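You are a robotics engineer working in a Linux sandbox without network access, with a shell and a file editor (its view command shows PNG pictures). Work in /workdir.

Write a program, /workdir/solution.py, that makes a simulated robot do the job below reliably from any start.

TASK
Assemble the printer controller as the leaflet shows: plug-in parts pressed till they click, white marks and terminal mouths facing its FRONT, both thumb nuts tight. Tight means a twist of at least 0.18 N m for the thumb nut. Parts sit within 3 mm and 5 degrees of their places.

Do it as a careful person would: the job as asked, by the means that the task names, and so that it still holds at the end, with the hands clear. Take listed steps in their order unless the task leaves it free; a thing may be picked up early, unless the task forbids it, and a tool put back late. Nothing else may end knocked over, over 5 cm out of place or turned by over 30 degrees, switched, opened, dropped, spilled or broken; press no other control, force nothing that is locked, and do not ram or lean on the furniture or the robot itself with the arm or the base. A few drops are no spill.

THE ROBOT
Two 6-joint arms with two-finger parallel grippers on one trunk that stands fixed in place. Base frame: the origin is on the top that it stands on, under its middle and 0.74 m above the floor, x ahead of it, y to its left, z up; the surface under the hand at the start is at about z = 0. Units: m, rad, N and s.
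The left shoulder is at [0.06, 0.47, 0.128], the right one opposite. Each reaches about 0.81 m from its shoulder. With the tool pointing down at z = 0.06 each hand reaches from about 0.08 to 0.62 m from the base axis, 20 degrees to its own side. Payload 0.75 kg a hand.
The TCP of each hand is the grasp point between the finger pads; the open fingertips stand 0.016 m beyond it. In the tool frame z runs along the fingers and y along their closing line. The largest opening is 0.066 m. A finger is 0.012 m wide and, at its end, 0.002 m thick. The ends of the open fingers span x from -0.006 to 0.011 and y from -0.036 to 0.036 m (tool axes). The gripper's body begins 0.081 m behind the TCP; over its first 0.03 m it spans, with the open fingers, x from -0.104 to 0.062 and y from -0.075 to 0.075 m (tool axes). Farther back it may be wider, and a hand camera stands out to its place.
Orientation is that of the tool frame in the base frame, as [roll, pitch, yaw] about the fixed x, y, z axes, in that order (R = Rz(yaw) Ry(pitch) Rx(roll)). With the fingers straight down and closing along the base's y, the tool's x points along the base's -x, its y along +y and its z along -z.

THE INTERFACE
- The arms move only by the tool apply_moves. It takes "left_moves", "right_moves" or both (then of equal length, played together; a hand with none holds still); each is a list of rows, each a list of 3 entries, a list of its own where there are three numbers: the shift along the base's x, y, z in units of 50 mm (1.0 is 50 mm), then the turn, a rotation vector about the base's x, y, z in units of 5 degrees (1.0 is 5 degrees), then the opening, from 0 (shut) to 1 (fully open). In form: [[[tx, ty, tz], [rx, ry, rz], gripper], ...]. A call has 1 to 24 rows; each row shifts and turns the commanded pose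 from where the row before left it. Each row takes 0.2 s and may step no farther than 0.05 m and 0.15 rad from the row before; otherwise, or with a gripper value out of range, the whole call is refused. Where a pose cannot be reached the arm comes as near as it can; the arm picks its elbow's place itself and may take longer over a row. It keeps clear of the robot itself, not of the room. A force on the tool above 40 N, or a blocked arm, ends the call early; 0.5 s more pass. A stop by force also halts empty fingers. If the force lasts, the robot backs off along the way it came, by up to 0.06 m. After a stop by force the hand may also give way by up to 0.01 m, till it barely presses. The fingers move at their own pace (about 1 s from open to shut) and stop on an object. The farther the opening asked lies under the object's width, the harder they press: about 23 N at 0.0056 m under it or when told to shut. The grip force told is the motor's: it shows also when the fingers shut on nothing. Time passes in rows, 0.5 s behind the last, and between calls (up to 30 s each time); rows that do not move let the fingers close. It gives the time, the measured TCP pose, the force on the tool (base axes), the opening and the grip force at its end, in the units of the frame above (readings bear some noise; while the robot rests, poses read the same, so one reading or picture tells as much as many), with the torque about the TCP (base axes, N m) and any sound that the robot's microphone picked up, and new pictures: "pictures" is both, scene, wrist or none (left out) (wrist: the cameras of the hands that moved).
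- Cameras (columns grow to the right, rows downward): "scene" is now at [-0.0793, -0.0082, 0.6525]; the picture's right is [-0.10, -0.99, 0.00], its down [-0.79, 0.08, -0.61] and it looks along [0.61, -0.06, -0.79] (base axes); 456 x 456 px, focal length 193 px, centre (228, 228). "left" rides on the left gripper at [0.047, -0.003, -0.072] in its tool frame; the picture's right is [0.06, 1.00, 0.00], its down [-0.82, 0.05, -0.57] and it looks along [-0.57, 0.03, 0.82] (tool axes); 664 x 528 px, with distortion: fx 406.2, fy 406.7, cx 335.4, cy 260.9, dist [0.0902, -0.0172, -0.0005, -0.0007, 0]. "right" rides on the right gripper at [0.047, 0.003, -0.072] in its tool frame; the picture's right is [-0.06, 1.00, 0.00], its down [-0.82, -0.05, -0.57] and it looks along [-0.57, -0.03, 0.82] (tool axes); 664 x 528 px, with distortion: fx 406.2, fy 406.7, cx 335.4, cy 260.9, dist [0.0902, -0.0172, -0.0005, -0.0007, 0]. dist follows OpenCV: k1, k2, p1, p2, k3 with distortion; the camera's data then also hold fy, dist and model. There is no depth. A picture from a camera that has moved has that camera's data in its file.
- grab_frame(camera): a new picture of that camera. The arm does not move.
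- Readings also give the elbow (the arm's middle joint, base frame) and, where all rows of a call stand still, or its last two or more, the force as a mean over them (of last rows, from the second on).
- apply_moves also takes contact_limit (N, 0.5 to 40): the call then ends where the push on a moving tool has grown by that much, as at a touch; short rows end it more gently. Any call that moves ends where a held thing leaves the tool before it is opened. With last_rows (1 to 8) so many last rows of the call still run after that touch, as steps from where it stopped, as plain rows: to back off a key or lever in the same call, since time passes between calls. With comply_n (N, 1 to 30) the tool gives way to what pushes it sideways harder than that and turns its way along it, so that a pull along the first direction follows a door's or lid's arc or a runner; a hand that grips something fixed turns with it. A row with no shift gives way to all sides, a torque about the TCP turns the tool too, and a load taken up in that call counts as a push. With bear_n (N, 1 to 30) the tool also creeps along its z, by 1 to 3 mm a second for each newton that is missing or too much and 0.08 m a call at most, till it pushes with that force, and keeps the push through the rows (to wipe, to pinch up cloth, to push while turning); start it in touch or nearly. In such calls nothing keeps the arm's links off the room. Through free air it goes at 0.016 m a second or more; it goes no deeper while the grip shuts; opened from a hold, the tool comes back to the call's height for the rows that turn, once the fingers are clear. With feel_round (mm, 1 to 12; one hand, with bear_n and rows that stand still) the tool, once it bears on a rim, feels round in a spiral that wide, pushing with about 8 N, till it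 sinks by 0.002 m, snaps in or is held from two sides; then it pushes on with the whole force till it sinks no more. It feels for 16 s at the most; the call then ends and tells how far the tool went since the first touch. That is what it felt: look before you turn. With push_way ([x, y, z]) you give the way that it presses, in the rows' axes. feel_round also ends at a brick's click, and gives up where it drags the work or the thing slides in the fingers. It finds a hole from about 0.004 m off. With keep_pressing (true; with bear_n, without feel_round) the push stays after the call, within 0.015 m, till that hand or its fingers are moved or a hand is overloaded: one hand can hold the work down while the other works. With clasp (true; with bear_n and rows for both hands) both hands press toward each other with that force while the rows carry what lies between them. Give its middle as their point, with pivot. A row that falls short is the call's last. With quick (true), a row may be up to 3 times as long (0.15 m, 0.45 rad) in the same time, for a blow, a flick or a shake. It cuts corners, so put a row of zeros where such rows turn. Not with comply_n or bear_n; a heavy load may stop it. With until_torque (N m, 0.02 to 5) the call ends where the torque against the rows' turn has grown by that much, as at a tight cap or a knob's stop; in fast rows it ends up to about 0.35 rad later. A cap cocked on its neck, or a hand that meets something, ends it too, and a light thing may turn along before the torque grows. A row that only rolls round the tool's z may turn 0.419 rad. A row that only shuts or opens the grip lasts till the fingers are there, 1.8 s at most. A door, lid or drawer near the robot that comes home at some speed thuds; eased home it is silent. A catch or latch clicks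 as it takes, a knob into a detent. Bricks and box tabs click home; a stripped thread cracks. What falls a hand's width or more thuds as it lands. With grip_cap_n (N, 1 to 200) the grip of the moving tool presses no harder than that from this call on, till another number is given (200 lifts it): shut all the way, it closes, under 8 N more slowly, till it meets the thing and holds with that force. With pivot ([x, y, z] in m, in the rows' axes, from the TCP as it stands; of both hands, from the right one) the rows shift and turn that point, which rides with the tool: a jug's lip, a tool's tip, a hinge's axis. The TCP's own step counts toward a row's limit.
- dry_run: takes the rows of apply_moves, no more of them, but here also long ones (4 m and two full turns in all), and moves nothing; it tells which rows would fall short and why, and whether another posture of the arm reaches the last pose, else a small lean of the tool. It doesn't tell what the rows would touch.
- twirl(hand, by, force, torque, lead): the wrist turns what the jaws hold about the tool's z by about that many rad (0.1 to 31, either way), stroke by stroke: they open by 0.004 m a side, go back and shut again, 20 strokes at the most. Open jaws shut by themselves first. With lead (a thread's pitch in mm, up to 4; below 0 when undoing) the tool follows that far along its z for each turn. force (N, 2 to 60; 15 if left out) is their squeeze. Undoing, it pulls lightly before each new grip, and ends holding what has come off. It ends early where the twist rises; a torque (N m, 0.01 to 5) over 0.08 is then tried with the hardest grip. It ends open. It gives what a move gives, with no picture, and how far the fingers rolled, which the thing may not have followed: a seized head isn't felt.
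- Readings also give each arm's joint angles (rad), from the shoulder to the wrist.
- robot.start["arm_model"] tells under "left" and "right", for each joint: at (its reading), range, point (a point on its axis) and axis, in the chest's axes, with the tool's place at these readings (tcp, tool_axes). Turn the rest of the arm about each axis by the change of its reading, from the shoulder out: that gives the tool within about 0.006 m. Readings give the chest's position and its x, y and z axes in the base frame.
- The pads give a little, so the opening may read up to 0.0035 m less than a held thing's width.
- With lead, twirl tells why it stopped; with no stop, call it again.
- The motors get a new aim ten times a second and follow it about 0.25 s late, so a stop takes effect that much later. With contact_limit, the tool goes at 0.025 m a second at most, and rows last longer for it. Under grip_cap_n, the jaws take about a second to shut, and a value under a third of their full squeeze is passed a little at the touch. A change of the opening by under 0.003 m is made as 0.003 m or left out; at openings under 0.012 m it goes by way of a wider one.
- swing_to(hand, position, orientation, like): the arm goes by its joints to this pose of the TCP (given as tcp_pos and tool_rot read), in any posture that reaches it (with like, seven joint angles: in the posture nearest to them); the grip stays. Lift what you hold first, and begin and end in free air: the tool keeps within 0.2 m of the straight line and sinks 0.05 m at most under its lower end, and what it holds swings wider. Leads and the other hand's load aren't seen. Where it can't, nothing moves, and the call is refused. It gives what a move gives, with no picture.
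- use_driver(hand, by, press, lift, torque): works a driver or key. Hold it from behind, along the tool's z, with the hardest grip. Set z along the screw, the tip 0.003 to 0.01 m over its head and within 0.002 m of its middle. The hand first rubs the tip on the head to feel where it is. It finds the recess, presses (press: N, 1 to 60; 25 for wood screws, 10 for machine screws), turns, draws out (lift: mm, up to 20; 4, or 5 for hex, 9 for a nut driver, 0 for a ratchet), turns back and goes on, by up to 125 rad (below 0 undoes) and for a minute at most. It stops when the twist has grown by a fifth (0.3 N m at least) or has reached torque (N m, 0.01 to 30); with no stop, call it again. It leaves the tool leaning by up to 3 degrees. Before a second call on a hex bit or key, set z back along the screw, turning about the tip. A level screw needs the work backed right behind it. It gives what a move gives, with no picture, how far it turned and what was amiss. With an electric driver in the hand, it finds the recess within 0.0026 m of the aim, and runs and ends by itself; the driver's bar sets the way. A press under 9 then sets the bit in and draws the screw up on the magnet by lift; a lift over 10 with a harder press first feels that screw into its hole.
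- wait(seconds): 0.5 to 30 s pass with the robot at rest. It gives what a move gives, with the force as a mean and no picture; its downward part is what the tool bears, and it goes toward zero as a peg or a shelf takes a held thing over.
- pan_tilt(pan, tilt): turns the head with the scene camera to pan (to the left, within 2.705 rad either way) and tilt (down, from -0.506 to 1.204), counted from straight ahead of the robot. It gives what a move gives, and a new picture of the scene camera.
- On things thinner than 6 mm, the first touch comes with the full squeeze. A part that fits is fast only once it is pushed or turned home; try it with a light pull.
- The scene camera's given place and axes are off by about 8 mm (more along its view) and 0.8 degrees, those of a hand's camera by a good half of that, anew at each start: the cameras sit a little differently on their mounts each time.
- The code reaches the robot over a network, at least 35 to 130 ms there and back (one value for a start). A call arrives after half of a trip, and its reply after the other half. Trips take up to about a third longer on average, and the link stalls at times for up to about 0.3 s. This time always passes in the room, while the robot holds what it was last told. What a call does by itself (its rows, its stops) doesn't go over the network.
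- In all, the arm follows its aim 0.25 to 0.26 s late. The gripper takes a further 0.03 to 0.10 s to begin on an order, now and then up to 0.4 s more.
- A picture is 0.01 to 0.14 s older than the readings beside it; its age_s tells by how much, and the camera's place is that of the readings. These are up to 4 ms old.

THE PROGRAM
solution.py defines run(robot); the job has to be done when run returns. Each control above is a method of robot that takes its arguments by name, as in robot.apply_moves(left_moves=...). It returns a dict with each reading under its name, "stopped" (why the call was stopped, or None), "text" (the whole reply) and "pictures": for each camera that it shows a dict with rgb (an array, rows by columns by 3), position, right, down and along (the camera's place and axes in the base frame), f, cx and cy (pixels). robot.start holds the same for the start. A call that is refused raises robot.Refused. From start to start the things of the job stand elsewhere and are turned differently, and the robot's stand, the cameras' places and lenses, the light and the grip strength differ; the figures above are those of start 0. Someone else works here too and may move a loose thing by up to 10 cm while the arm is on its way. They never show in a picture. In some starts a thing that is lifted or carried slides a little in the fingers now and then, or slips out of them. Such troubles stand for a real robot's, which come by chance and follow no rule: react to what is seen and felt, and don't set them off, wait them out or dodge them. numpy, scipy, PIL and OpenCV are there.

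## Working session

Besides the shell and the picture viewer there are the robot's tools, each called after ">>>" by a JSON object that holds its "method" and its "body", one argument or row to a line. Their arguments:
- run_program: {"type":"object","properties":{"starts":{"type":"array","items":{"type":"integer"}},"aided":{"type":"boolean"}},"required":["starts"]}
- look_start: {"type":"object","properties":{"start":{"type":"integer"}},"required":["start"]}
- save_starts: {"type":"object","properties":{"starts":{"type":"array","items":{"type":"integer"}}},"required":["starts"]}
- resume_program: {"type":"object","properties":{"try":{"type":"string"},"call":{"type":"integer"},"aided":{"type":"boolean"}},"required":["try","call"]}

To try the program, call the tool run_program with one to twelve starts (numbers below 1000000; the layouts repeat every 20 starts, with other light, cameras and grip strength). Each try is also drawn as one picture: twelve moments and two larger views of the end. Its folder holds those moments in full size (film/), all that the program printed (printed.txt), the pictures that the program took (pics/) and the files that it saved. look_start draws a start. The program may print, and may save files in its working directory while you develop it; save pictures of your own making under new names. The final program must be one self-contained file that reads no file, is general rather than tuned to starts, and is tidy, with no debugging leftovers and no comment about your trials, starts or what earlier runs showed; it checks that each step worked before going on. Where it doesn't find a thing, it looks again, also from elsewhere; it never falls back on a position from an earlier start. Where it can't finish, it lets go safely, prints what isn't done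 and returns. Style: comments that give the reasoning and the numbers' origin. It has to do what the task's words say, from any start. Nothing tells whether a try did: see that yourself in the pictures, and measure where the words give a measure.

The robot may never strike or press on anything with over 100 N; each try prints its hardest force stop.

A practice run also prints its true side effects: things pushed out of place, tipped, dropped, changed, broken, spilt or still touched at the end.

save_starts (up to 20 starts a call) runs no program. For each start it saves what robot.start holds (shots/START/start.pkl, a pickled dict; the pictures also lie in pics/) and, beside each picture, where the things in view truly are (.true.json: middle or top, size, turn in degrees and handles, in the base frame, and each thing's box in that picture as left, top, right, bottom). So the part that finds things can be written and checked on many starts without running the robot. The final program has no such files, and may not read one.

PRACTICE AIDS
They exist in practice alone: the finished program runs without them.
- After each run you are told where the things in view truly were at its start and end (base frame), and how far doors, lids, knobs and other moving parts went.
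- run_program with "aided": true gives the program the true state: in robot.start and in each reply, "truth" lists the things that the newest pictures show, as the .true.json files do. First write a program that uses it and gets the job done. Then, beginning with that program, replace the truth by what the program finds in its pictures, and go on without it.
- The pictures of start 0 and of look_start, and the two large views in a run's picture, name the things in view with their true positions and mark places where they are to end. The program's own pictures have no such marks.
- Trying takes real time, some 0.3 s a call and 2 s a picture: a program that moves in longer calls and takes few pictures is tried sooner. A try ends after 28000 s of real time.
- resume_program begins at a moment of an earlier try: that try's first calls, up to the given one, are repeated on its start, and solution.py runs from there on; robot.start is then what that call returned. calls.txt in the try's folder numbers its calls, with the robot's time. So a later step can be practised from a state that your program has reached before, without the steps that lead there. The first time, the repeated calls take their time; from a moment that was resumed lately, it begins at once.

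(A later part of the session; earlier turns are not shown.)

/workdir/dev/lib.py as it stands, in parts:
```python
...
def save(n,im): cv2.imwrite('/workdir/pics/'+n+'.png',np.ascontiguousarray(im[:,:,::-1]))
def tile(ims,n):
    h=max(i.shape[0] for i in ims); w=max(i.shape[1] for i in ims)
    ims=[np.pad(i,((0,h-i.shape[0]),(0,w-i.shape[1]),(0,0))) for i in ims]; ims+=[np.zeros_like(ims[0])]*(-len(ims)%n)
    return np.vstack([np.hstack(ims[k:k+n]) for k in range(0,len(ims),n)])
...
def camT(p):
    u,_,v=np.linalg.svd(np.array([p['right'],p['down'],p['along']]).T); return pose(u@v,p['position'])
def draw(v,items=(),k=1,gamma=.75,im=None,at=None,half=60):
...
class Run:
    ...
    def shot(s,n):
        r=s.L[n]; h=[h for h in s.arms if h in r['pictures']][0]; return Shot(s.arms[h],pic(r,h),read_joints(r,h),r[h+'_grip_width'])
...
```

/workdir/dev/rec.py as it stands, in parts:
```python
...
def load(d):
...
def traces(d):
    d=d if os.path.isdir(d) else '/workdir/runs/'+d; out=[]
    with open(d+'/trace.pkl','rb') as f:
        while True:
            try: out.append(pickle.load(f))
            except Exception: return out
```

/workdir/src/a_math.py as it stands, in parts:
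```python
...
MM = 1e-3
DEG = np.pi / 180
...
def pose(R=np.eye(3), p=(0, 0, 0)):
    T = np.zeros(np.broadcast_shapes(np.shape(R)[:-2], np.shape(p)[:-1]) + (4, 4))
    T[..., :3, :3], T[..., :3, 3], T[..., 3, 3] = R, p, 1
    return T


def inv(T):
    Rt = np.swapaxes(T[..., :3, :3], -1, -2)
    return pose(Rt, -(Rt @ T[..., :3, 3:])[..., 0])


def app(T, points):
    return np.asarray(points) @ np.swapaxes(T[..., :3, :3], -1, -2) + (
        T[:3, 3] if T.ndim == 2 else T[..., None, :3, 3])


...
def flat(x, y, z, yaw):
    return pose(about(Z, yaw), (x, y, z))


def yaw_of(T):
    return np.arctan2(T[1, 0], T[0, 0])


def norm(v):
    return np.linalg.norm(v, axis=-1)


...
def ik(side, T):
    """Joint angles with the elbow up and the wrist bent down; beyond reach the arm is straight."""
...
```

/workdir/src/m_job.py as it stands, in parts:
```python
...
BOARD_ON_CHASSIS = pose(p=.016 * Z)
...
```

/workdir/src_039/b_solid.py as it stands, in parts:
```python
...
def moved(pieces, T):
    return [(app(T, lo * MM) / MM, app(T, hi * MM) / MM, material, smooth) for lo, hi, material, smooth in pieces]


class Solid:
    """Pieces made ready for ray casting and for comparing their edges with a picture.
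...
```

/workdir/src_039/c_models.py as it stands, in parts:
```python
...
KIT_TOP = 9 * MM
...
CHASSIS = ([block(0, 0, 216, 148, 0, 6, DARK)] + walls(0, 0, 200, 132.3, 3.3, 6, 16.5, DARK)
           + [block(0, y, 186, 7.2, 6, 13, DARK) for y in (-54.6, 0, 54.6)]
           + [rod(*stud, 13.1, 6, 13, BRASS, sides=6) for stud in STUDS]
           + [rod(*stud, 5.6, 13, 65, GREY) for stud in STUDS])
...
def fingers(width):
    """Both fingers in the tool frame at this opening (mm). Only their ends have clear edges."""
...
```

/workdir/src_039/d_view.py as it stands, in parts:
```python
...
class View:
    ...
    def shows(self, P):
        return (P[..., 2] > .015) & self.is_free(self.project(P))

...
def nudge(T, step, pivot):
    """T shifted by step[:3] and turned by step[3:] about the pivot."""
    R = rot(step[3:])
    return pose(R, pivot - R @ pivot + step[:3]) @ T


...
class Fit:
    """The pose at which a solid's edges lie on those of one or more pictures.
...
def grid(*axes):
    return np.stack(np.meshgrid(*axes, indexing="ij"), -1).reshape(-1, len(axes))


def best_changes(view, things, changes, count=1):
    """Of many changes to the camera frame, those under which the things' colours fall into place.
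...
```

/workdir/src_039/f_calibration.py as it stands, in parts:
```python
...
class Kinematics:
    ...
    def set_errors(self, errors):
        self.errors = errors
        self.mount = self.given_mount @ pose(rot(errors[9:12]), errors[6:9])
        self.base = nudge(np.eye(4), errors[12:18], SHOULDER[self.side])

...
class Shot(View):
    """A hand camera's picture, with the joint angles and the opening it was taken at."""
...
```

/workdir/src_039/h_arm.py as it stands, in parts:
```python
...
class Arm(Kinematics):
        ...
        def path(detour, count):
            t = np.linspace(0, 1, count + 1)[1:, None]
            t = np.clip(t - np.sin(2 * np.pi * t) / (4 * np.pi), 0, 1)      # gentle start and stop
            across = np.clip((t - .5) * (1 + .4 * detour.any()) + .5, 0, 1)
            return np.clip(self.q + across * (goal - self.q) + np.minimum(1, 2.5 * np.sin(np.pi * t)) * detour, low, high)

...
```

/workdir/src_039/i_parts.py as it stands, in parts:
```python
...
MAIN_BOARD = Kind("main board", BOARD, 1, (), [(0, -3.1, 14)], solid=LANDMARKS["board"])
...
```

```bash
cd /workdir/dev; sed -n '/^class View/,$p' ../src/d_view.py; cat ../src/e_overview.py
```

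```text
class View:
    """An undistorted picture with the camera's pose and the pixels that nothing hides."""
    lens_maps = {}

    def __init__(self, picture, T, white=(160, 160, 160)):
        self.T, self.white = T, np.float32(white)
        self.f = np.array([picture["f"], picture.get("fy", picture["f"])])
        self.c = np.array([picture["cx"], picture["cy"]])
        rgb = np.ascontiguousarray(picture["rgb"][..., :3])
        self.size = np.array(rgb.shape[1::-1])
        lens = (*self.f, *self.c, *picture.get("dist", (0, 0, 0, 0)))
        if lens not in self.lens_maps:
            K = np.array([[lens[0], 0, lens[2]], [0, lens[1], lens[3]], [0, 0, 1]])
            self.lens_maps[lens] = cv2.initUndistortRectifyMap(
                K, np.array(lens[4:], float), None, K, rgb.shape[1::-1], cv2.CV_32FC2)[0]
        source = self.lens_maps[lens]
        self.rgb = cv2.GaussianBlur(cv2.remap(rgb, source, None, cv2.INTER_CUBIC), (0, 0), .6)
        self.free = self.lit = ((source > 4) & (source < self.size - 5)).all(2).astype(np.uint8)

    def project(self, P):
        return P[..., :2] / np.maximum(P[..., 2:], 1e-4) * self.f + self.c

    def pixels(self, world_points):
        return self.project(app(inv(self.T), world_points))

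    def rays(self, px):
        return np.concatenate([(px - self.c) / self.f, np.ones(px.shape[:-1] + (1,))], -1)

    def at(self, image, px):
        u, v = np.moveaxis(np.clip(px + .5, 0, self.size - 1).astype(int), -1, 0)
        return image[v, u]

    def is_free(self, px):
        return self.at(self.free, px) > 0

    def shows(self, P):
        return (P[..., 2] > .015) & self.is_free(self.project(P))

    def colours(self, px):
        count = px[..., 0].size
        grid = np.resize(np.float32(px).reshape(-1, 2), (count // 1024 + 1, 1024, 2))
        found = cv2.remap(self.rgb, grid, None, cv2.INTER_LINEAR).reshape(-1, 3)[:count]
        return found.reshape(px.shape[:-1] + (3,)) / self.white

    def cover(self, pieces, M, margin=3):
        """Mask of the pixels that these pieces cover, with a margin in pixels."""
        mask = np.zeros_like(self.free)
        for lo, hi, _, _ in pieces:
            P = app(M, np.vstack([lo, hi]) * MM)
            ahead = P[:, 2] > .01
            if ahead.any():
                a, b = P[ahead][:, None], P[~ahead][None]
                cuts = a + (b - a) * ((a[..., 2:] - .01) / (a[..., 2:] - b[..., 2:]))
                px = self.project(np.vstack([P[ahead], cuts.reshape(-1, 3)]))
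                cv2.fillConvexPoly(mask, cv2.convexHull(np.int32(np.round(px))), 1)
        return cv2.dilate(mask, cv2.getStructuringElement(cv2.MORPH_ELLIPSE, (2 * margin + 1,) * 2))

    def hide(self, pieces, M, margin=3):
        self.free = self.free & (1 - self.cover(pieces, M, margin))

    def creases(self):
        """Every edge in the picture, strong or faint, as a complex number of size up to 1.

        Its angle is twice that of the edge's normal, so it does not matter which side is the brighter.
        """
        tones = np.sqrt(self.rgb / self.white + .02)
        slope = (cv2.Sobel(tones, -1, 1, 0) + 1j * cv2.Sobel(tones, -1, 0, 1)) / 8
        twice = np.sum(slope ** 2, -1)
        size = np.sqrt(abs(twice)) + 1e-6
        return twice / cv2.dilate(size, np.ones((5, 5))) ** 2 * ramp(size, .004, .016) * self.free


def seek_edges(view, px, normal, material, reach):
    """How far along its normal each expected edge lies in the picture, and how sure that is.

    Of the steps in colour within reach, the one is taken whose two sides look
    most like the materials that belong there. Otherwise the close edges of a
    socket's wall or of a fin would all settle on the same strong step.
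    """
    steps = np.arange(-reach - 2, reach + 3)
    line = px[:, None] + steps[None, :, None] * normal[:, None]
    colours, rows = view.colours(line), np.arange(len(px))
    fits = likeness(colours)
    first, second = fits[rows, :, material[0]], fits[rows, :, material[1]]
    lead = first - second
    gate = .15 + (lead[:, :-4] + lead[:, 1:-3] - lead[:, 3:-1] - lead[:, 4:]) / 2
    crease = (material[0] == material[1]) & (material[0] != ANY) & (material[0] < DARK)
    gate[crease] = .4 * np.minimum(first[crease, :-4], first[crease, 4:])
    slope = norm(colours[:, 2:] - colours[:, :-2]) / 2
    left, middle, right = slope[:, :-2], slope[:, 1:-1], slope[:, 2:]
    merit = (middle >= left) * (middle > right) * view.is_free(line[:, 2:-2]) * np.sqrt(middle) * gate
    best = (merit * np.exp(-(steps[2:-2] / reach) ** 2)).argmax(1)
    left, middle, right, merit = (a[rows, best] for a in (left, middle, right, merit))
    fine = np.clip(.5 * (left - right) / np.minimum(left - 2 * middle + right, -1e-6), -.5, .5)
    return best - reach + fine, ramp(middle, .015, .06) * ramp(merit, 0, .1)


def nudge(T, step, pivot):
    """T shifted by step[:3] and turned by step[3:] about the pivot."""
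    R = rot(step[3:])
    return pose(R, pivot - R @ pivot + step[:3]) @ T


def gap_between(T, T0, pivot):
    """The step that nudges T0 into T."""
    D = T @ inv(T0)
    return np.concatenate([(D[..., :3, :3] @ pivot[..., None])[..., 0] + D[..., :3, 3] - pivot,
                           rotvec(D[..., :3, :3])], -1)


class Fit:
    """The pose at which a solid's edges lie on those of one or more pictures.

    leeway tells how far (m, rad) it may well be from the first guess, or from the
    expected pose; it holds the pose in the ways that the pictures leave open. T is the result, agreed
    the share of edge points found within a pixel and count their number, and
    firmness the information on a nudge about pivot.
    """

    def __init__(self, solid, views, T, reaches=(6, 4, 3, 2), leeway=(.01, .3), pivot=None, expected=None):
        self.T, self.agreed, self.count = T, 0., 0
        self.pivot = app(T, solid.middle) if pivot is None else pivot
        self.firmness = np.zeros((6, 6))
        hold = np.repeat(leeway, 6 // len(leeway)) ** -2.
        for reach in reaches:
            found = [self.match(solid, view, reach) for view in views]
            found = [f for f in found if f is not None]
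            if not found:
                return
            for scale in (.5, .33, .25):
                misses, J, sure = (np.concatenate(a) for a in zip(*(self.misses(*f[:-1]) for f in found)))
                # Neighbouring points share their errors: each counts like a miss of 2 pixels.
                weight = sure / (1 + (misses / max(.7, scale * reach)) ** 2) ** 2 / 4
                self.firmness = J.T @ (J * weight[:, None])
                pull = J.T @ (weight * misses) - hold * gap_between(self.T, T if expected is None else expected, self.pivot)
                self.T = nudge(self.T, np.linalg.solve(self.firmness + np.diag(hold), pull), self.pivot)
            # A crease within one material may well be too faint to see; it counts only where it shows.
            due = (sure > .2) | np.concatenate([f[-1] for f in found])
            self.count = due.sum()
            close = abs(misses) < np.maximum(1, solid.rough * norm(J[:, :3]))
            self.agreed = np.sum(close & (sure > .2)) / max(self.count, 1)

    @property
    def merit(self):
        return self.count * (2 * self.agreed - 1)

    def match(self, solid, view, reach):
        M = inv(view.T) @ self.T
        i, normal, material = solid.edges(view, M)
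        if len(i) < 8:
            return None
        px = view.project(app(M, solid.points[i]))
        off, sure = seek_edges(view, px, normal, material, reach)
        return view, solid.points[i], normal, px + off[:, None] * normal, sure, material[0] != material[1]

    def misses(self, view, points, normal, target, sure):
        world = app(self.T, points)
        P = app(inv(view.T), world)
        slope = normal * view.f / P[:, 2:]
        slope = np.c_[slope, -np.sum(slope * P[:, :2], 1) / P[:, 2]] @ view.T[:3, :3].T
        return (np.sum((target - view.project(P)) * normal, 1),
                np.c_[slope, np.cross(world - self.pivot, slope)], sure)


def grid(*axes):
    return np.stack(np.meshgrid(*axes, indexing="ij"), -1).reshape(-1, len(axes))


def best_changes(view, things, changes, count=1):
    """Of many changes to the camera frame, those under which the things' colours fall into place.

    things are pairs of a solid and its pose. The test is a coarse one, made a
    few pixels to either side of each edge, to bring Fit within its reach.
    """
    points, normals, materials = [], [], []
    for solid, T in things:
        M = inv(view.T) @ T
        i, normal, material = solid.edges(view, M)
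        keep = material[0] != material[1]
        points.append(app(M, solid.points[i[keep]]))
        normals.append(normal[keep])
        materials.append(material.T[keep])
    points, normals, materials = np.vstack(points), np.vstack(normals), np.vstack(materials)
    if len(points) < 20:
        return []
    few = np.linspace(0, len(points) - 1, min(len(points), 250)).astype(int)
    points, normals, (a, b) = points[few], normals[few], materials[few].T
    fits = likeness(cv2.GaussianBlur(view.rgb, (0, 0), 1.5)[::2, ::2] / view.white) * view.free[::2, ::2, None]
    scores = []
    for some in np.array_split(changes, len(changes) // 1000 + 1):
        px, score = view.project(app(some, points)), 0
        for side in (-1, 1):
            u, v = np.moveaxis(np.clip(px + 3 * side * normals, 0, view.size - 1).astype(int) // 2, -1, 0)
            score = score + side * (fits[v, u, b] - fits[v, u, a]).mean(1)
        scores.append(score)
    scores, best = np.concatenate(scores), []
    probe = view.project(app(changes, points[::50]))
    for _ in range(count):
        k = scores.argmax()
        best.append(changes[k])
        scores[norm(probe - probe[k]).max(1) < 15] = -9
    return best


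# --------------------------------------------------------------- overview
CELL = 4 * MM       # about one pixel of the head camera
TABLE_X, TABLE_Y = np.arange(0, .8, CELL), np.arange(-.64, .64, CELL)


def given_pose(picture):
    u, _, v = np.linalg.svd(np.array([picture["right"], picture["down"], picture["along"]]).T)
    return pose(u @ v, picture["position"])


def bare_colour(colours):
    """The kit board's own colour among pixels on it: the things on it are darker."""
    light = colours.min(1)
    low, high = np.percentile(light, [55, 90])
    return np.float32(np.median(colours[(light >= low) & (light <= high)], 0))


def laid_flat(view, z):
    return view.colours(view.pixels(grid(TABLE_X, TABLE_Y, [z]))).reshape(len(TABLE_X), -1, 3)


def oblong_in(match, wide, deep, z):
    """Merit and pose of the oblong that has the most of the match inside and the least round it."""
    half = int(np.hypot(wide, deep) / 2 * MM / CELL) + 5
    steps, tried = np.arange(-half, half + 1) * CELL / MM, []
    spots = grid(steps, steps).reshape(len(steps), -1, 2)
    for yaw in np.arange(-180, 0, 2) * DEG:
        out = (abs(spots @ about(Z, yaw)[:2, :2]) - [wide / 2, deep / 2]).max(-1)
        inside, rim = ramp(out, 2, -2), ramp(out, -2, 2) * (out < 16)
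        merit = cv2.filter2D(np.float32(match), -1, inside / inside.sum() - rim / rim.sum(),
                             borderType=cv2.BORDER_CONSTANT)
        i, j = np.unravel_index(merit.argmax(), merit.shape)
        tried.append((merit[i, j], TABLE_X[i], TABLE_Y[j], yaw))
    merit, x, y, yaw = max(tried)
    return merit, flat(x, y, z, yaw)


def overview(picture):
    """Rough poses of the large things from the head camera, or None; half turns are left open."""
    near, tried = (TABLE_X[:, None] < .56) & (abs(TABLE_Y) < .46), []
    for farther in (-.04, -.02, 0, .02, .04):       # the camera's place is least sure along its view
        view = View(picture, given_pose(picture) @ pose(p=farther * Z))
        colours = laid_flat(view, KIT_TOP)
        tint = colours / (colours.sum(2, keepdims=True) + .05)
        # About half of what lies within reach is wooden table, the warmer half.
        warmth = tint[..., 0] - tint[..., 2]
        table = np.median(tint[near & (warmth > np.percentile(warmth[near], 60))], 0)
        tried.append((*oblong_in(ramp(norm(tint - table), .03, .06), 740, 300, KIT_TOP), view, colours))
    merit, kit, view, colours = max(tried, key=lambda t: t[0])
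    out = (abs(app(inv(kit), grid(TABLE_X, TABLE_Y, [0]))[:, :2]) - [.37, .15]).max(1).reshape(near.shape)
    view.white = view.white * bare_colour(colours[out < 0])
    view.T = kit @ inv(Fit(Solid(KIT[:1], 4), [view], kit, (4, 3, 2), (.01, .02)).T) @ view.T
    fits = likeness(laid_flat(view, .02)) * (out < .08)[..., None]
    found = {"kit": (merit, kit), "chassis": oblong_in(fits[..., DARK], 216, 148, KIT_TOP),
             "board": oblong_in(fits[..., GREEN], 192, 124, .021),
             "bridge": oblong_in(fits[..., RED] + fits[..., BRASS], 192, 44, .019)}
    if min(merit for merit, _ in found.values()) < .25:
        return None
    return view, {name: T for name, (_, T) in found.items()}


def find_leaflet(view, kit):
    """The leaflet leans on the table somewhere behind the kit board."""
    solid = Solid(LEAFLET, 4)
    fits = [Fit(solid, [view], kit @ pose(p=(x, y, -KIT_TOP)), (8, 5, 3, 2), (.03, .03, 1e-5, 1e-5, 1e-5, .05))
            for x in np.arange(-.15, .16, .03) for y in (.18, .22)]
    return max(fits, key=lambda fit: fit.agreed)
```

```bash
cd /workdir/dev; cat > w3.py <<'E'
from lib import *
R=Run(sys.argv[1]); h=sys.argv[2]
for a in R.arms.values(): a.set_errors(np.zeros(18))
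shots=[s for s in (R.shot(n) for n in R.pics[:16]) if s.arm.side==h][:8]
view = copy.copy(shots[0])
view.rgb, view.free = np.max([shot.rgb for shot in shots], 0), view.lit
solid, steps = Solid(fingers(view.width / MM), .3), np.arange(-15, 16) * MM
tool = view.T @ inv(view.arm.mount); ims=[draw(view,[(solid,tool)])]
for change in best_changes(view, [(solid, tool)], pose(p=grid(steps, steps, steps[::2])),3):
    fit = Fit(solid, [view], view.T @ change @ inv(view.T) @ tool, (8, 5, 3, 2), (.004, .006), app(tool, .01 * Z))
    print(change[:3,3]/MM,fit.agreed,fit.count,(inv(tool)@fit.T)[:3,3]/MM); ims.append(draw(view,[(solid,fit.T)]))
save('a',tile(ims,2))
E
python w3.py 040_start108 left
```

```text
[  9.   6. -15.] 0.3296903460837887 549 [  4.11   8.76 -15.27]
[ 10.   6. -13.] 0.3345070422535211 568 [  3.13   9.69 -14.04]
[10. -4. 13.] 0.35837245696400627 639 [-4.1   9.27 11.53]
```

View /workdir/pics/a.png

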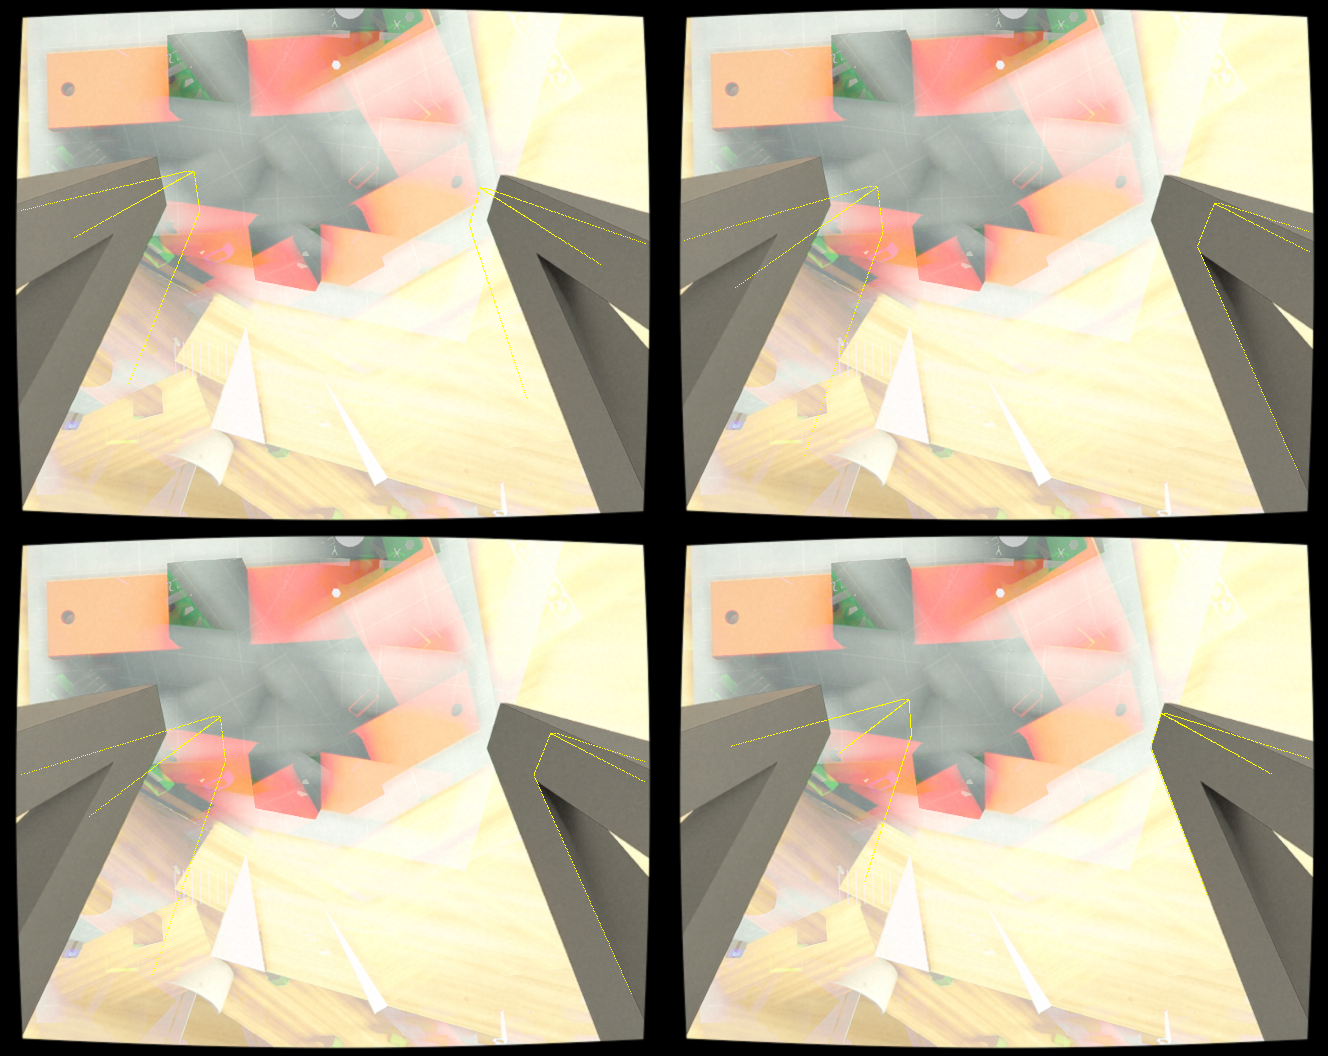

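```bash
cd /workdir/dev; sed -n '1,/^class View/p' ../src/d_view.py; grep -n -A14 "^def fingers" ../src/*.py; sed -n '/def edges/,$p' ../src/b_solid.py; grep -n -A12 "def viewpoints" ../src/h_arm.py; python - <<'E'
from lib import *
for d in sorted(glob.glob('/workdir/runs/04*')+glob.glob('/workdir/runs/038*')):
    t=[t for t in traces(d) if t['kind']=='calibrated'][0]; print(d[-12:],[v[2].round() for v in t['arms'].values()])
E
```

```text
# --------------------------------------------------------------- pictures

def ramp(value, lo, hi):
    return np.clip((value - lo) / (hi - lo), 0, 1)


def tint_of(colours):
    """Brightness, and the tint as red against green and blue against yellow."""
    r, g, b = np.moveaxis(colours, -1, 0)
    light = (r + g + b) / 3
    return light, np.stack([r - g, b - (r + g) / 2], -1) / (3 * light[..., None] + .12)


def likeness(colours):
    """How well each colour fits each material, from 0 to 1, along a new last axis.

    Colours are in units of the kit board's own colour, which takes out the
    camera's cast and gain. Shading then changes only the brightness, and glare
    or blur only the saturation, so the coloured materials go by their hue.
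    """
    light, shade = tint_of(colours)
    u, v = np.moveaxis(shade, -1, 0)
    strength, hue = np.hypot(u, v), np.arctan2(v, u) / DEG

    def tint(middle, half, least):
        off = abs((hue - middle + 180) % 360 - 180)
        return ramp(strength, .5 * least, 1.4 * least) * ramp(off, half + 7, half - 7)

    plain = ramp(strength, .2, .1)
    nothing = np.zeros_like(light)
    return np.stack([nothing, tint(108, 24, .14), tint(54, 28, .11), tint(205, 38, .1), tint(-33, 18, .26),
                     tint(-64, 14, .22), plain * ramp(light, .75, .35),
                     ramp(strength, .12, .06) * ramp(light, .9, 1.3), ramp(strength, .1, .04), nothing], -1)


class View:
../src/c_models.py:79:def fingers(width):
../src/c_models.py-80-    """Both fingers in the tool frame at this opening (mm). Only their ends have clear edges."""
../src/c_models.py-81-    a = np.arange(16) * np.pi / 8
../src/c_models.py-82-    ring = np.c_[15.5 + 9.5 * np.cos(a), np.full(16, width / 2), -43 - 9.5 * np.sin(a)]
../src/c_models.py-83-    one = [loft(finger_section(-24, width), finger_section(16, width), DARK),
../src/c_models.py-84-           loft(finger_section(-62, width), finger_section(-24, width), HIDDEN),
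../src/c_models.py-85-           loft(ring + [0, 5, 0], ring + [0, 60, 0], HIDDEN, True),
../src/c_models.py-86-           block(-2, width / 2 + 38, 50, 60, -64, -46, HIDDEN)]
../src/c_models.py-87-    return one + [(lo[::-1] * [1, -1, 1], hi[::-1] * [1, -1, 1], m, s) for lo, hi, m, s in one]
    def edges(self, view, M):
        """The edge points that show: index, normal in the picture, material on either side."""
        front = (self.gaps(M) < 0)[self.sides]
        i = np.flatnonzero(np.where(self.soft, front[:, 0] != front[:, 1], front.any(1)))
        P = app(M, self.points[i])
        keep = view.shows(P)
        i, P = i[keep], P[keep]
        px = view.project(P)
        normal = unit(view.project(P + 1e-4 * self.tangents[i] @ M[:3, :3].T) - px)[:, ::-1] * [1, -1]
        depth, face = self.cast(M, view.rays(np.vstack([px, px - normal, px + normal])))
        depth, face = depth.reshape(3, -1), face.reshape(3, -1)[1:]
        material = self.materials[face]
        flush = (np.sum(self.normals[face[0]] * self.normals[face[1]], 1) > .9) & (
            abs(depth[1] - depth[2]) < .012 * depth[1])
        unseen = (material[0] == material[1]) & (flush | (face < 0).all(0)) | (material == HIDDEN).any(0)
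        keep = (depth[0] > P[:, 2] - .3 * MM) & ~unseen
        return i[keep], normal[keep], material[:, keep]
285:    def viewpoints(self, room, targets, distance, margin=16, seed=0):
286-        """Reachable, clear joint angles that show each target beyond the fingertips, and their cameras."""
287-        rng, n = np.random.default_rng(seed), len(targets)
288-        R = (about(Z, rng.uniform(-np.pi, np.pi, n)) @ about(X, rng.uniform(-20, 20, n) * DEG)
289-             @ about(Y, rng.uniform(-15, 35, n) * DEG) @ DOWN)
290-        ahead = app(self.mount, np.multiply.outer(distance, unit(np.array([0, -.25, 1]))))
291-        q = self.joints_for(pose(R, targets - (R @ ahead[..., None])[..., 0]))
292-        q = q[self.usable(q, .05)]
293-        points = app(self.tool_at(q), hand_skin(self.OPEN)[::3])
294-        q = q[room.clear(points, margin, 1.5 * margin) & (points[..., 2].min(1) > self.LOW)]
295-        return q, self.camera_at(q)
296-
297-    def effort(self, q):
/038_start41 [array([161., 172., 169.], dtype=float32), array([169., 179., 184.], dtype=float32)]
/038_start42 [array([178., 188., 187.], dtype=float32), array([157., 162., 162.], dtype=float32)]
/038_start44 [array([158., 164., 164.], dtype=float32), array([182., 186., 183.], dtype=float32)]
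/038_start45 [array([162., 184., 189.], dtype=float32), array([136., 152., 152.], dtype=float32)]
/038_start49 [array([130., 136., 134.], dtype=float32), array([153., 161., 162.], dtype=float32)]
/038_start55 [array([158., 166., 168.], dtype=float32), array([171., 185., 183.], dtype=float32)]
/038_start57 [array([168., 171., 161.], dtype=float32), array([160., 167., 159.], dtype=float32)]
/038_start67 [array([160., 172., 174.], dtype=float32), array([157., 175., 176.], dtype=float32)]
/038_start71 [array([156., 159., 162.], dtype=float32), array([177., 194., 202.], dtype=float32)]
/038_start72 [array([146., 159., 157.], dtype=float32), array([158., 167., 168.], dtype=float32)]
040_start100 [array([162., 173., 187.], dtype=float32), array([153., 171., 188.], dtype=float32)]
040_start108 [array([137., 148., 141.], dtype=float32), array([165., 184., 178.], dtype=float32)]
040_start116 [array([149., 168., 173.], dtype=float32), array([143., 162., 160.], dtype=float32)]
```

```bash
cd /workdir/dev; sed -n '/^def plan_move/,$p' ../src/j_grasps.py; sed -n '/kinematics/,$p' ../src/a_math.py; awk '{print}' ../runs/039_start100/calls.txt | awk '{t=$2; if (NR>1500 && NR%40==0) printf "%s:%d ", $1,t}'; ls ../runs/039_start100/pics | grep png | awk -F_ '$1>1560' | sort -n | tr '\n' ' ' | sed 's/.png//g; s/_left/l/g; s/_right/r/g' | cut -c1-900
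```

```text
def plan_move(arms, room, part, seat, spots, doubt):
    """The first move of the cheapest way from where the part lies to its seat, or None.

    Where no one grasp suits both ends, or only an awkward one, the part is first
    set down at one of the spots: turned, stood up or within the other arm's reach.
    doubt is added at random to the costs, so that a second try differs from the first.
    """
    kind, grasps = part.kind, grasps_of(part.kind)
    starts, seats = part.T @ kind.turns, seat @ kind.turns
    taking = option_costs(arms, room, kind, starts, GAPS)
    seating = 1.5 * option_costs(arms, room, kind, seats, [RELEASE_GAP])[0]
    lean = angle((seat @ grasps.tools)[:, :3, 2], -Z)
    if kind is NUT:
        seating[..., lean > DEG] = np.inf
    elif kind in PLUGS:     # a leaning hand has to let go and take it again to press it
        seating += 1.5 * (lean > PRESSING_LEAN)
    rng = np.random.default_rng(int(doubt * 100))
    take = taking.min((0, 1)) + grasps.costs + doubt * rng.random(len(grasps.costs))
    give = seating.min(0) + .5 * grasps.costs

    def move(cost, a, g, end, final):
        gap, start = np.unravel_index(taking[:, :, a, g].argmin(), taking.shape[:2])
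        return Move(cost, arms[a], kind, g, starts[start], GAPS[gap], end, final)

    a, g = np.unravel_index((take + give).argmin(), take.shape)
    best = move(take[a, g] + give[a, g], a, g, seats[seating[:, a, g].argmin()], True)
    setting_down, bare = 2., Room([])
    if best.cost < setting_down + take.min() + give.min() or kind.solid.radius > .05 or not len(spots):
        return best if np.isfinite(best.cost) else None
    places = np.array([flat(*spot, yaw) for spot in spots for yaw in np.arange(12) * 30 * DEG])

    def via(T, before, gap):
        """Costs by place, arm and grasp, for the few grasps that suit both the bare floor and the other end."""
        some = np.flatnonzero(np.isfinite(before).any(0) & ((T @ grasps.tools)[:, 2, 2] < -.55))
        rough = before[:, some] + hand_cost(bare, T @ grasps.tools[some], grasps.widths[some])
        some = some[np.unique(np.argsort(rough)[:, :20])]
        return some, before[:, some] + option_costs(arms, room, kind, places @ T, [gap], some)[0]

    # The second move goes to the seat, or else stands the part up for a third one.
    second = give + .5 * grasps.costs
    for rest, tipping in kind.rests:
        for release, awry in kind.releases(rest, tipping) if rest[2, 2] > .99 else ():
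            standing = hand_cost(bare, release @ grasps.tools, grasps.widths, GAPS[0])
            second = np.minimum(second, standing + awry + grasps.costs + setting_down + 1)
    for rest, tipping in kind.rests:
        if tipping < 14 * DEG and not kind.round:
            continue
        # Where even that would not do, each step toward upright counts as progress.
        onward = np.min([via(rest @ same, second, GAPS[0])[1].min((1, 2), initial=14 + 5 * Part(kind, rest).tilt)
                         for same in kind.alike], 0) + doubt * rng.random(len(places))
        for release, awry in kind.releases(rest, tipping):
            some, cost = via(release, take, GAPS[0])
            if len(some):
                cost += onward[:, None, None] + setting_down + awry + (tipping < 14 * DEG)     # it may roll
                k, a, g = np.unravel_index(cost.argmin(), cost.shape)
                if cost[k, a, g] < best.cost:
                    best = move(cost[k, a, g], a, some[g], places[k] @ release, False)
    return best if np.isfinite(best.cost) else None
# ------------------------------------------------------------- kinematics
# Both arms are the same chain, Rz Ry Ry Rz Ry Rz; lengths and ranges are
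# those of robot.start["arm_model"].
SHOULDER = {"left": np.array([.06, .47, .128]), "right": np.array([.06, -.47, .128])}
UPPER_ARM, FOREARM, HAND = np.array([.05955, 0, .3]), .3, .1998
# The ranges are narrowed by 0.08 rad, and keep away from the straight elbow and the straight wrist.
Q_LOW = np.array([-2.97, -1.73, .7, -1.9, .3, -2.97])
Q_HIGH = np.array([2.97, 1.14, 3.02, 1.9, 2.12, 2.97])
DOWN = about(Y, np.pi)


def chain(side, q):
    """Tool pose, joint axes and a point on each axis."""
    R, axes = np.eye(3), []
    frames = []
    for j, axis in enumerate((Z, Y, Y, Z, Y, Z)):
        R = R @ about(axis, q[..., j])
        frames.append(R)
        axes.append(R @ axis)
    elbow = SHOULDER[side] + frames[1] @ UPPER_ARM
    wrist = elbow + FOREARM * axes[3]
    points = np.broadcast_arrays(SHOULDER[side], SHOULDER[side], elbow, wrist, wrist, wrist)
    return pose(R, wrist + HAND * axes[5]), np.stack(axes, -2), np.stack(points, -2)


def fk(side, q):
    return chain(side, q)[0]


def jacobian(side, q, point=(0, 0, 0)):
    T, axes, points = chain(side, q)
    return np.vstack([np.cross(axes, app(T, point) - points).T, axes.T])


def ik(side, T):
    """Joint angles with the elbow up and the wrist bent down; beyond reach the arm is straight."""
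    w = T[..., :3, 3] - HAND * T[..., :3, 2] - SHOULDER[side]
    upper, crank = norm(UPPER_ARM), np.arctan2(UPPER_ARM[0], UPPER_ARM[2])
    cos = (norm(w) ** 2 - upper ** 2 - FOREARM ** 2) / (2 * upper * FOREARM)
    bend = np.arccos(np.clip(cos, -1, 1))
    q1 = np.arctan2(w[..., 1], w[..., 0])
    lift = np.arctan2(norm(w[..., :2]), w[..., 2]) - np.arctan2(
        FOREARM * np.sin(bend), upper + FOREARM * np.cos(bend))
    W = about(Y, -lift - bend) @ about(Z, -q1) @ T[..., :3, :3]
    return np.stack([q1, lift - crank, bend + crank, np.arctan2(W[..., 1, 2], W[..., 0, 2]),
                     np.arccos(np.clip(W[..., 2, 2], -1, 1)),
                     np.arctan2(W[..., 2, 1], -W[..., 2, 0])], -1)
1520:3245 1560:3313 1600:3367 1640:3445 1680:3510 1720:3557 1760:3613 1800:3679 1840:3766 1880:3868 1920:3972 1960:4074 2000:4193 2040:4296 1562r 1564r 1566r 1568r 1570r 1572r 1574r 1579r 1589r 1592r 1596r 1601r 1623r 1625r 1629l 1631l 1634l 1639l 1642l 1644l 1651l 1664l 1675l 1677l 1682r 1684r 1686r 1691r 1698r 1701r 1703r 1714r 1716r 1719r 1724l 1733l 1736l 1738l 1744l 1760l 1766l 1779l 1784l 1908l 1910l 1912l 1914l 1916l 1918l 1920l 1922l 1924l 1926l 1928l 1930l 1932l 1934l 1936l 1938l 1940l 1942l 1944l 1946l 1948l 1950l 1952l 1955l 1957l 1959l 1961l 1963l 1965l 1968l 1970l 1972l 1974l 1976l 1978l 1980l 1982l 1984l 1986l 1988l 1990l 1992l 1994l 1996l 1998l 2000l 2002l 2004l 2006l 2008l 2010l 2012l 2014l 2016l 2018l 2020l 2022l 2024l 2026l 2028l 2030l 2032l 2034l 2036l 2038l 2040l 2042l 2045l 2047l 2051l 2053l 2055l 2057l 2060l 2062l 2064l 2066l 2068l 2070l 2073l 2075l 2077l 2079l 2081l 2083l 2085l 2087l 2089l 2091l 2093l 2095l 2097l 2099l 2101l 2103l 2105l 2107l 2109l 2111l 2113l 2115l 2118l 2120l 2122l 2124l 2126l 2129l 
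```

View /workdir/runs/039_start100/film.png

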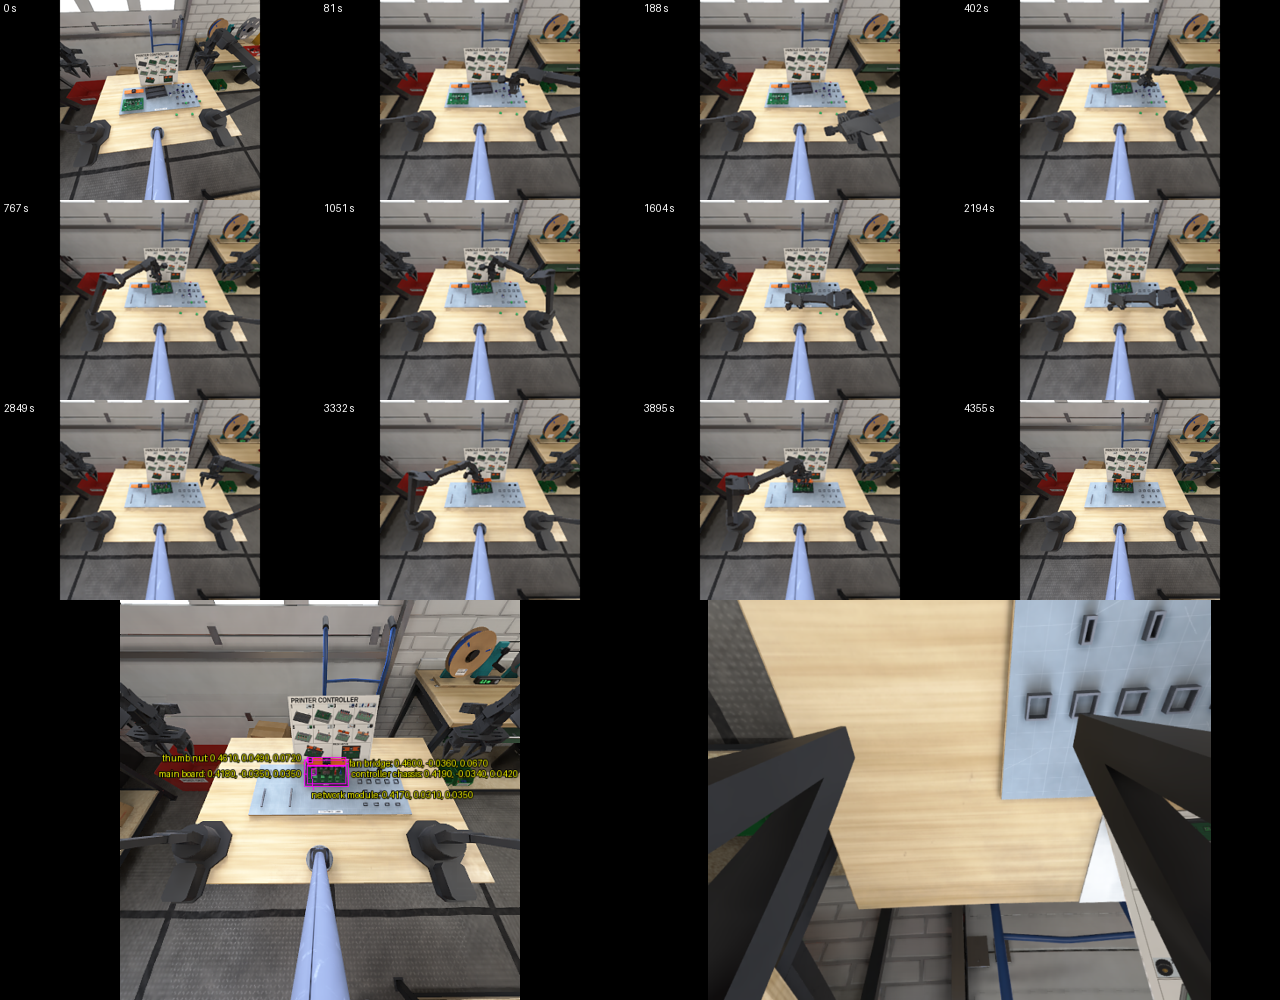

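```bash
cd /workdir/dev; cat > fr.py <<'E'
from lib import *
import json
class FinalRun:
    "pictures of a run without a recording, with the calibration of another run on the same start"
    def __init__(s,run,cal):
        s.R=Run(cal); s.arms,s.places,s.leaflet=s.R.arms,s.R.places,s.R.leaflet
        s.files={int(os.path.basename(f).split('_')[0]):f for f in glob.glob('/workdir/runs/%s/pics/*t.png'%run)}; s.pics=sorted(k for k in s.files if k)
    def shot(s,n,width=.066):
        f=s.files[n]; p=json.load(open(f[:-3]+'json')); p['rgb']=np.ascontiguousarray(cv2.imread(f)[:,:,::-1]); a=s.arms['left' if 'left' in f else 'right']
        return Shot(a,p,ik(a.side,camT(p)@inv(a.given_mount)),width)
E
cat > w4.py <<'E'
from fr import *
F=FinalRun('039_start100','040_start100'); T=F.places['chassis']; print(T[:2,3],yaw_of(T)/DEG)
print((F.shot(F.pics[0]).q-F.R.shot(F.R.pics[0]).q).round(4))
S=Solid(CHASSIS+moved(MAIN_BOARD.pieces,BOARD_ON_CHASSIS),2); last=None
for n in F.pics:
    if n<150 or n>1930: continue
    s=F.shot(n); P=app(inv(s.T),T[:3,3])
    if not s.shows(P) and norm(s.T[:2,3]-T[:2,3])>.15: continue
    f=Fit(S,[s],T,(12,8,5,3),(.005,.005,.001,.003,.003,.05))
    if f.agreed<.45: f=max([f]+[Fit(S,[s],nudge(T,np.r_[d,0,0,0,a],T[:3,3]),(12,8,5,3),(.005,.005,.001,.003,.003,.05)) for d,a in(((.008,-.005),-.05),((.016,-.01),-.1))],key=lambda f:f.agreed)
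    if f.agreed>.45 and f.count>400:
        T=flat(*f.T[:2,3],KIT_TOP,yaw_of(f.T)); v=np.r_[T[:2,3]*1e3,yaw_of(T)/DEG]
        if last is None or abs(v-last).max()>1.5 or n>1735: print(n,s.arm.side[0],v.round(1),end=' | '); last=v
E
python w4.py
```

```text
[ 0.4  -0.02] -83.85674456783433
[-0.    0.   -0.01  0.    0.01 -0.01]
180 l [401.7 -19.9 -84. ] | 322 l [402.8 -18.  -84.1] | 371 l [402.8 -19.6 -84.1] | 482 r [403.5 -21.2 -84.1] | 493 r [402.4 -17.8 -83.9] | 539 r [403.  -19.6 -84.1] | 731 r [404.6 -17.3 -83.6] | 780 r [405.9 -13.  -83.8] | 853 r [405.7 -15.6 -83.6] | 896 r [405.  -17.3 -84.1] | 1012 r [403.  -18.  -83.9] | 1043 r [404.8 -17.6 -83.8] | 1255 l [405.5 -14.8 -83.9] | 1272 r [407.  -15.9 -82.9] | 1276 r [405.1 -17.  -83.6] | 1322 r [403.9 -18.8 -83.9] | 1338 l [403.8 -15.9 -84. ] | 1352 r [404.7 -18.9 -83.8] | 1355 r [405.6 -17.2 -83.8] | 1360 l [403.6 -16.5 -84. ] | 1363 l [405.2 -15.2 -83.9] | 1503 r [405.3 -16.9 -83.8] | 1570 r [403.7 -18.8 -83.7] | 1572 r [405.3 -18.6 -84. ] | 1908 l [418.  -30.6 -90.6] | 1910 l [418.1 -31.8 -90.8] | 1916 l [417.9 -30.5 -90.5] | 1918 l [417.8 -31.3 -90.8] | 1924 l [417.6 -30.3 -90.7] | 1926 l [418.1 -31.3 -90.6] | 
```

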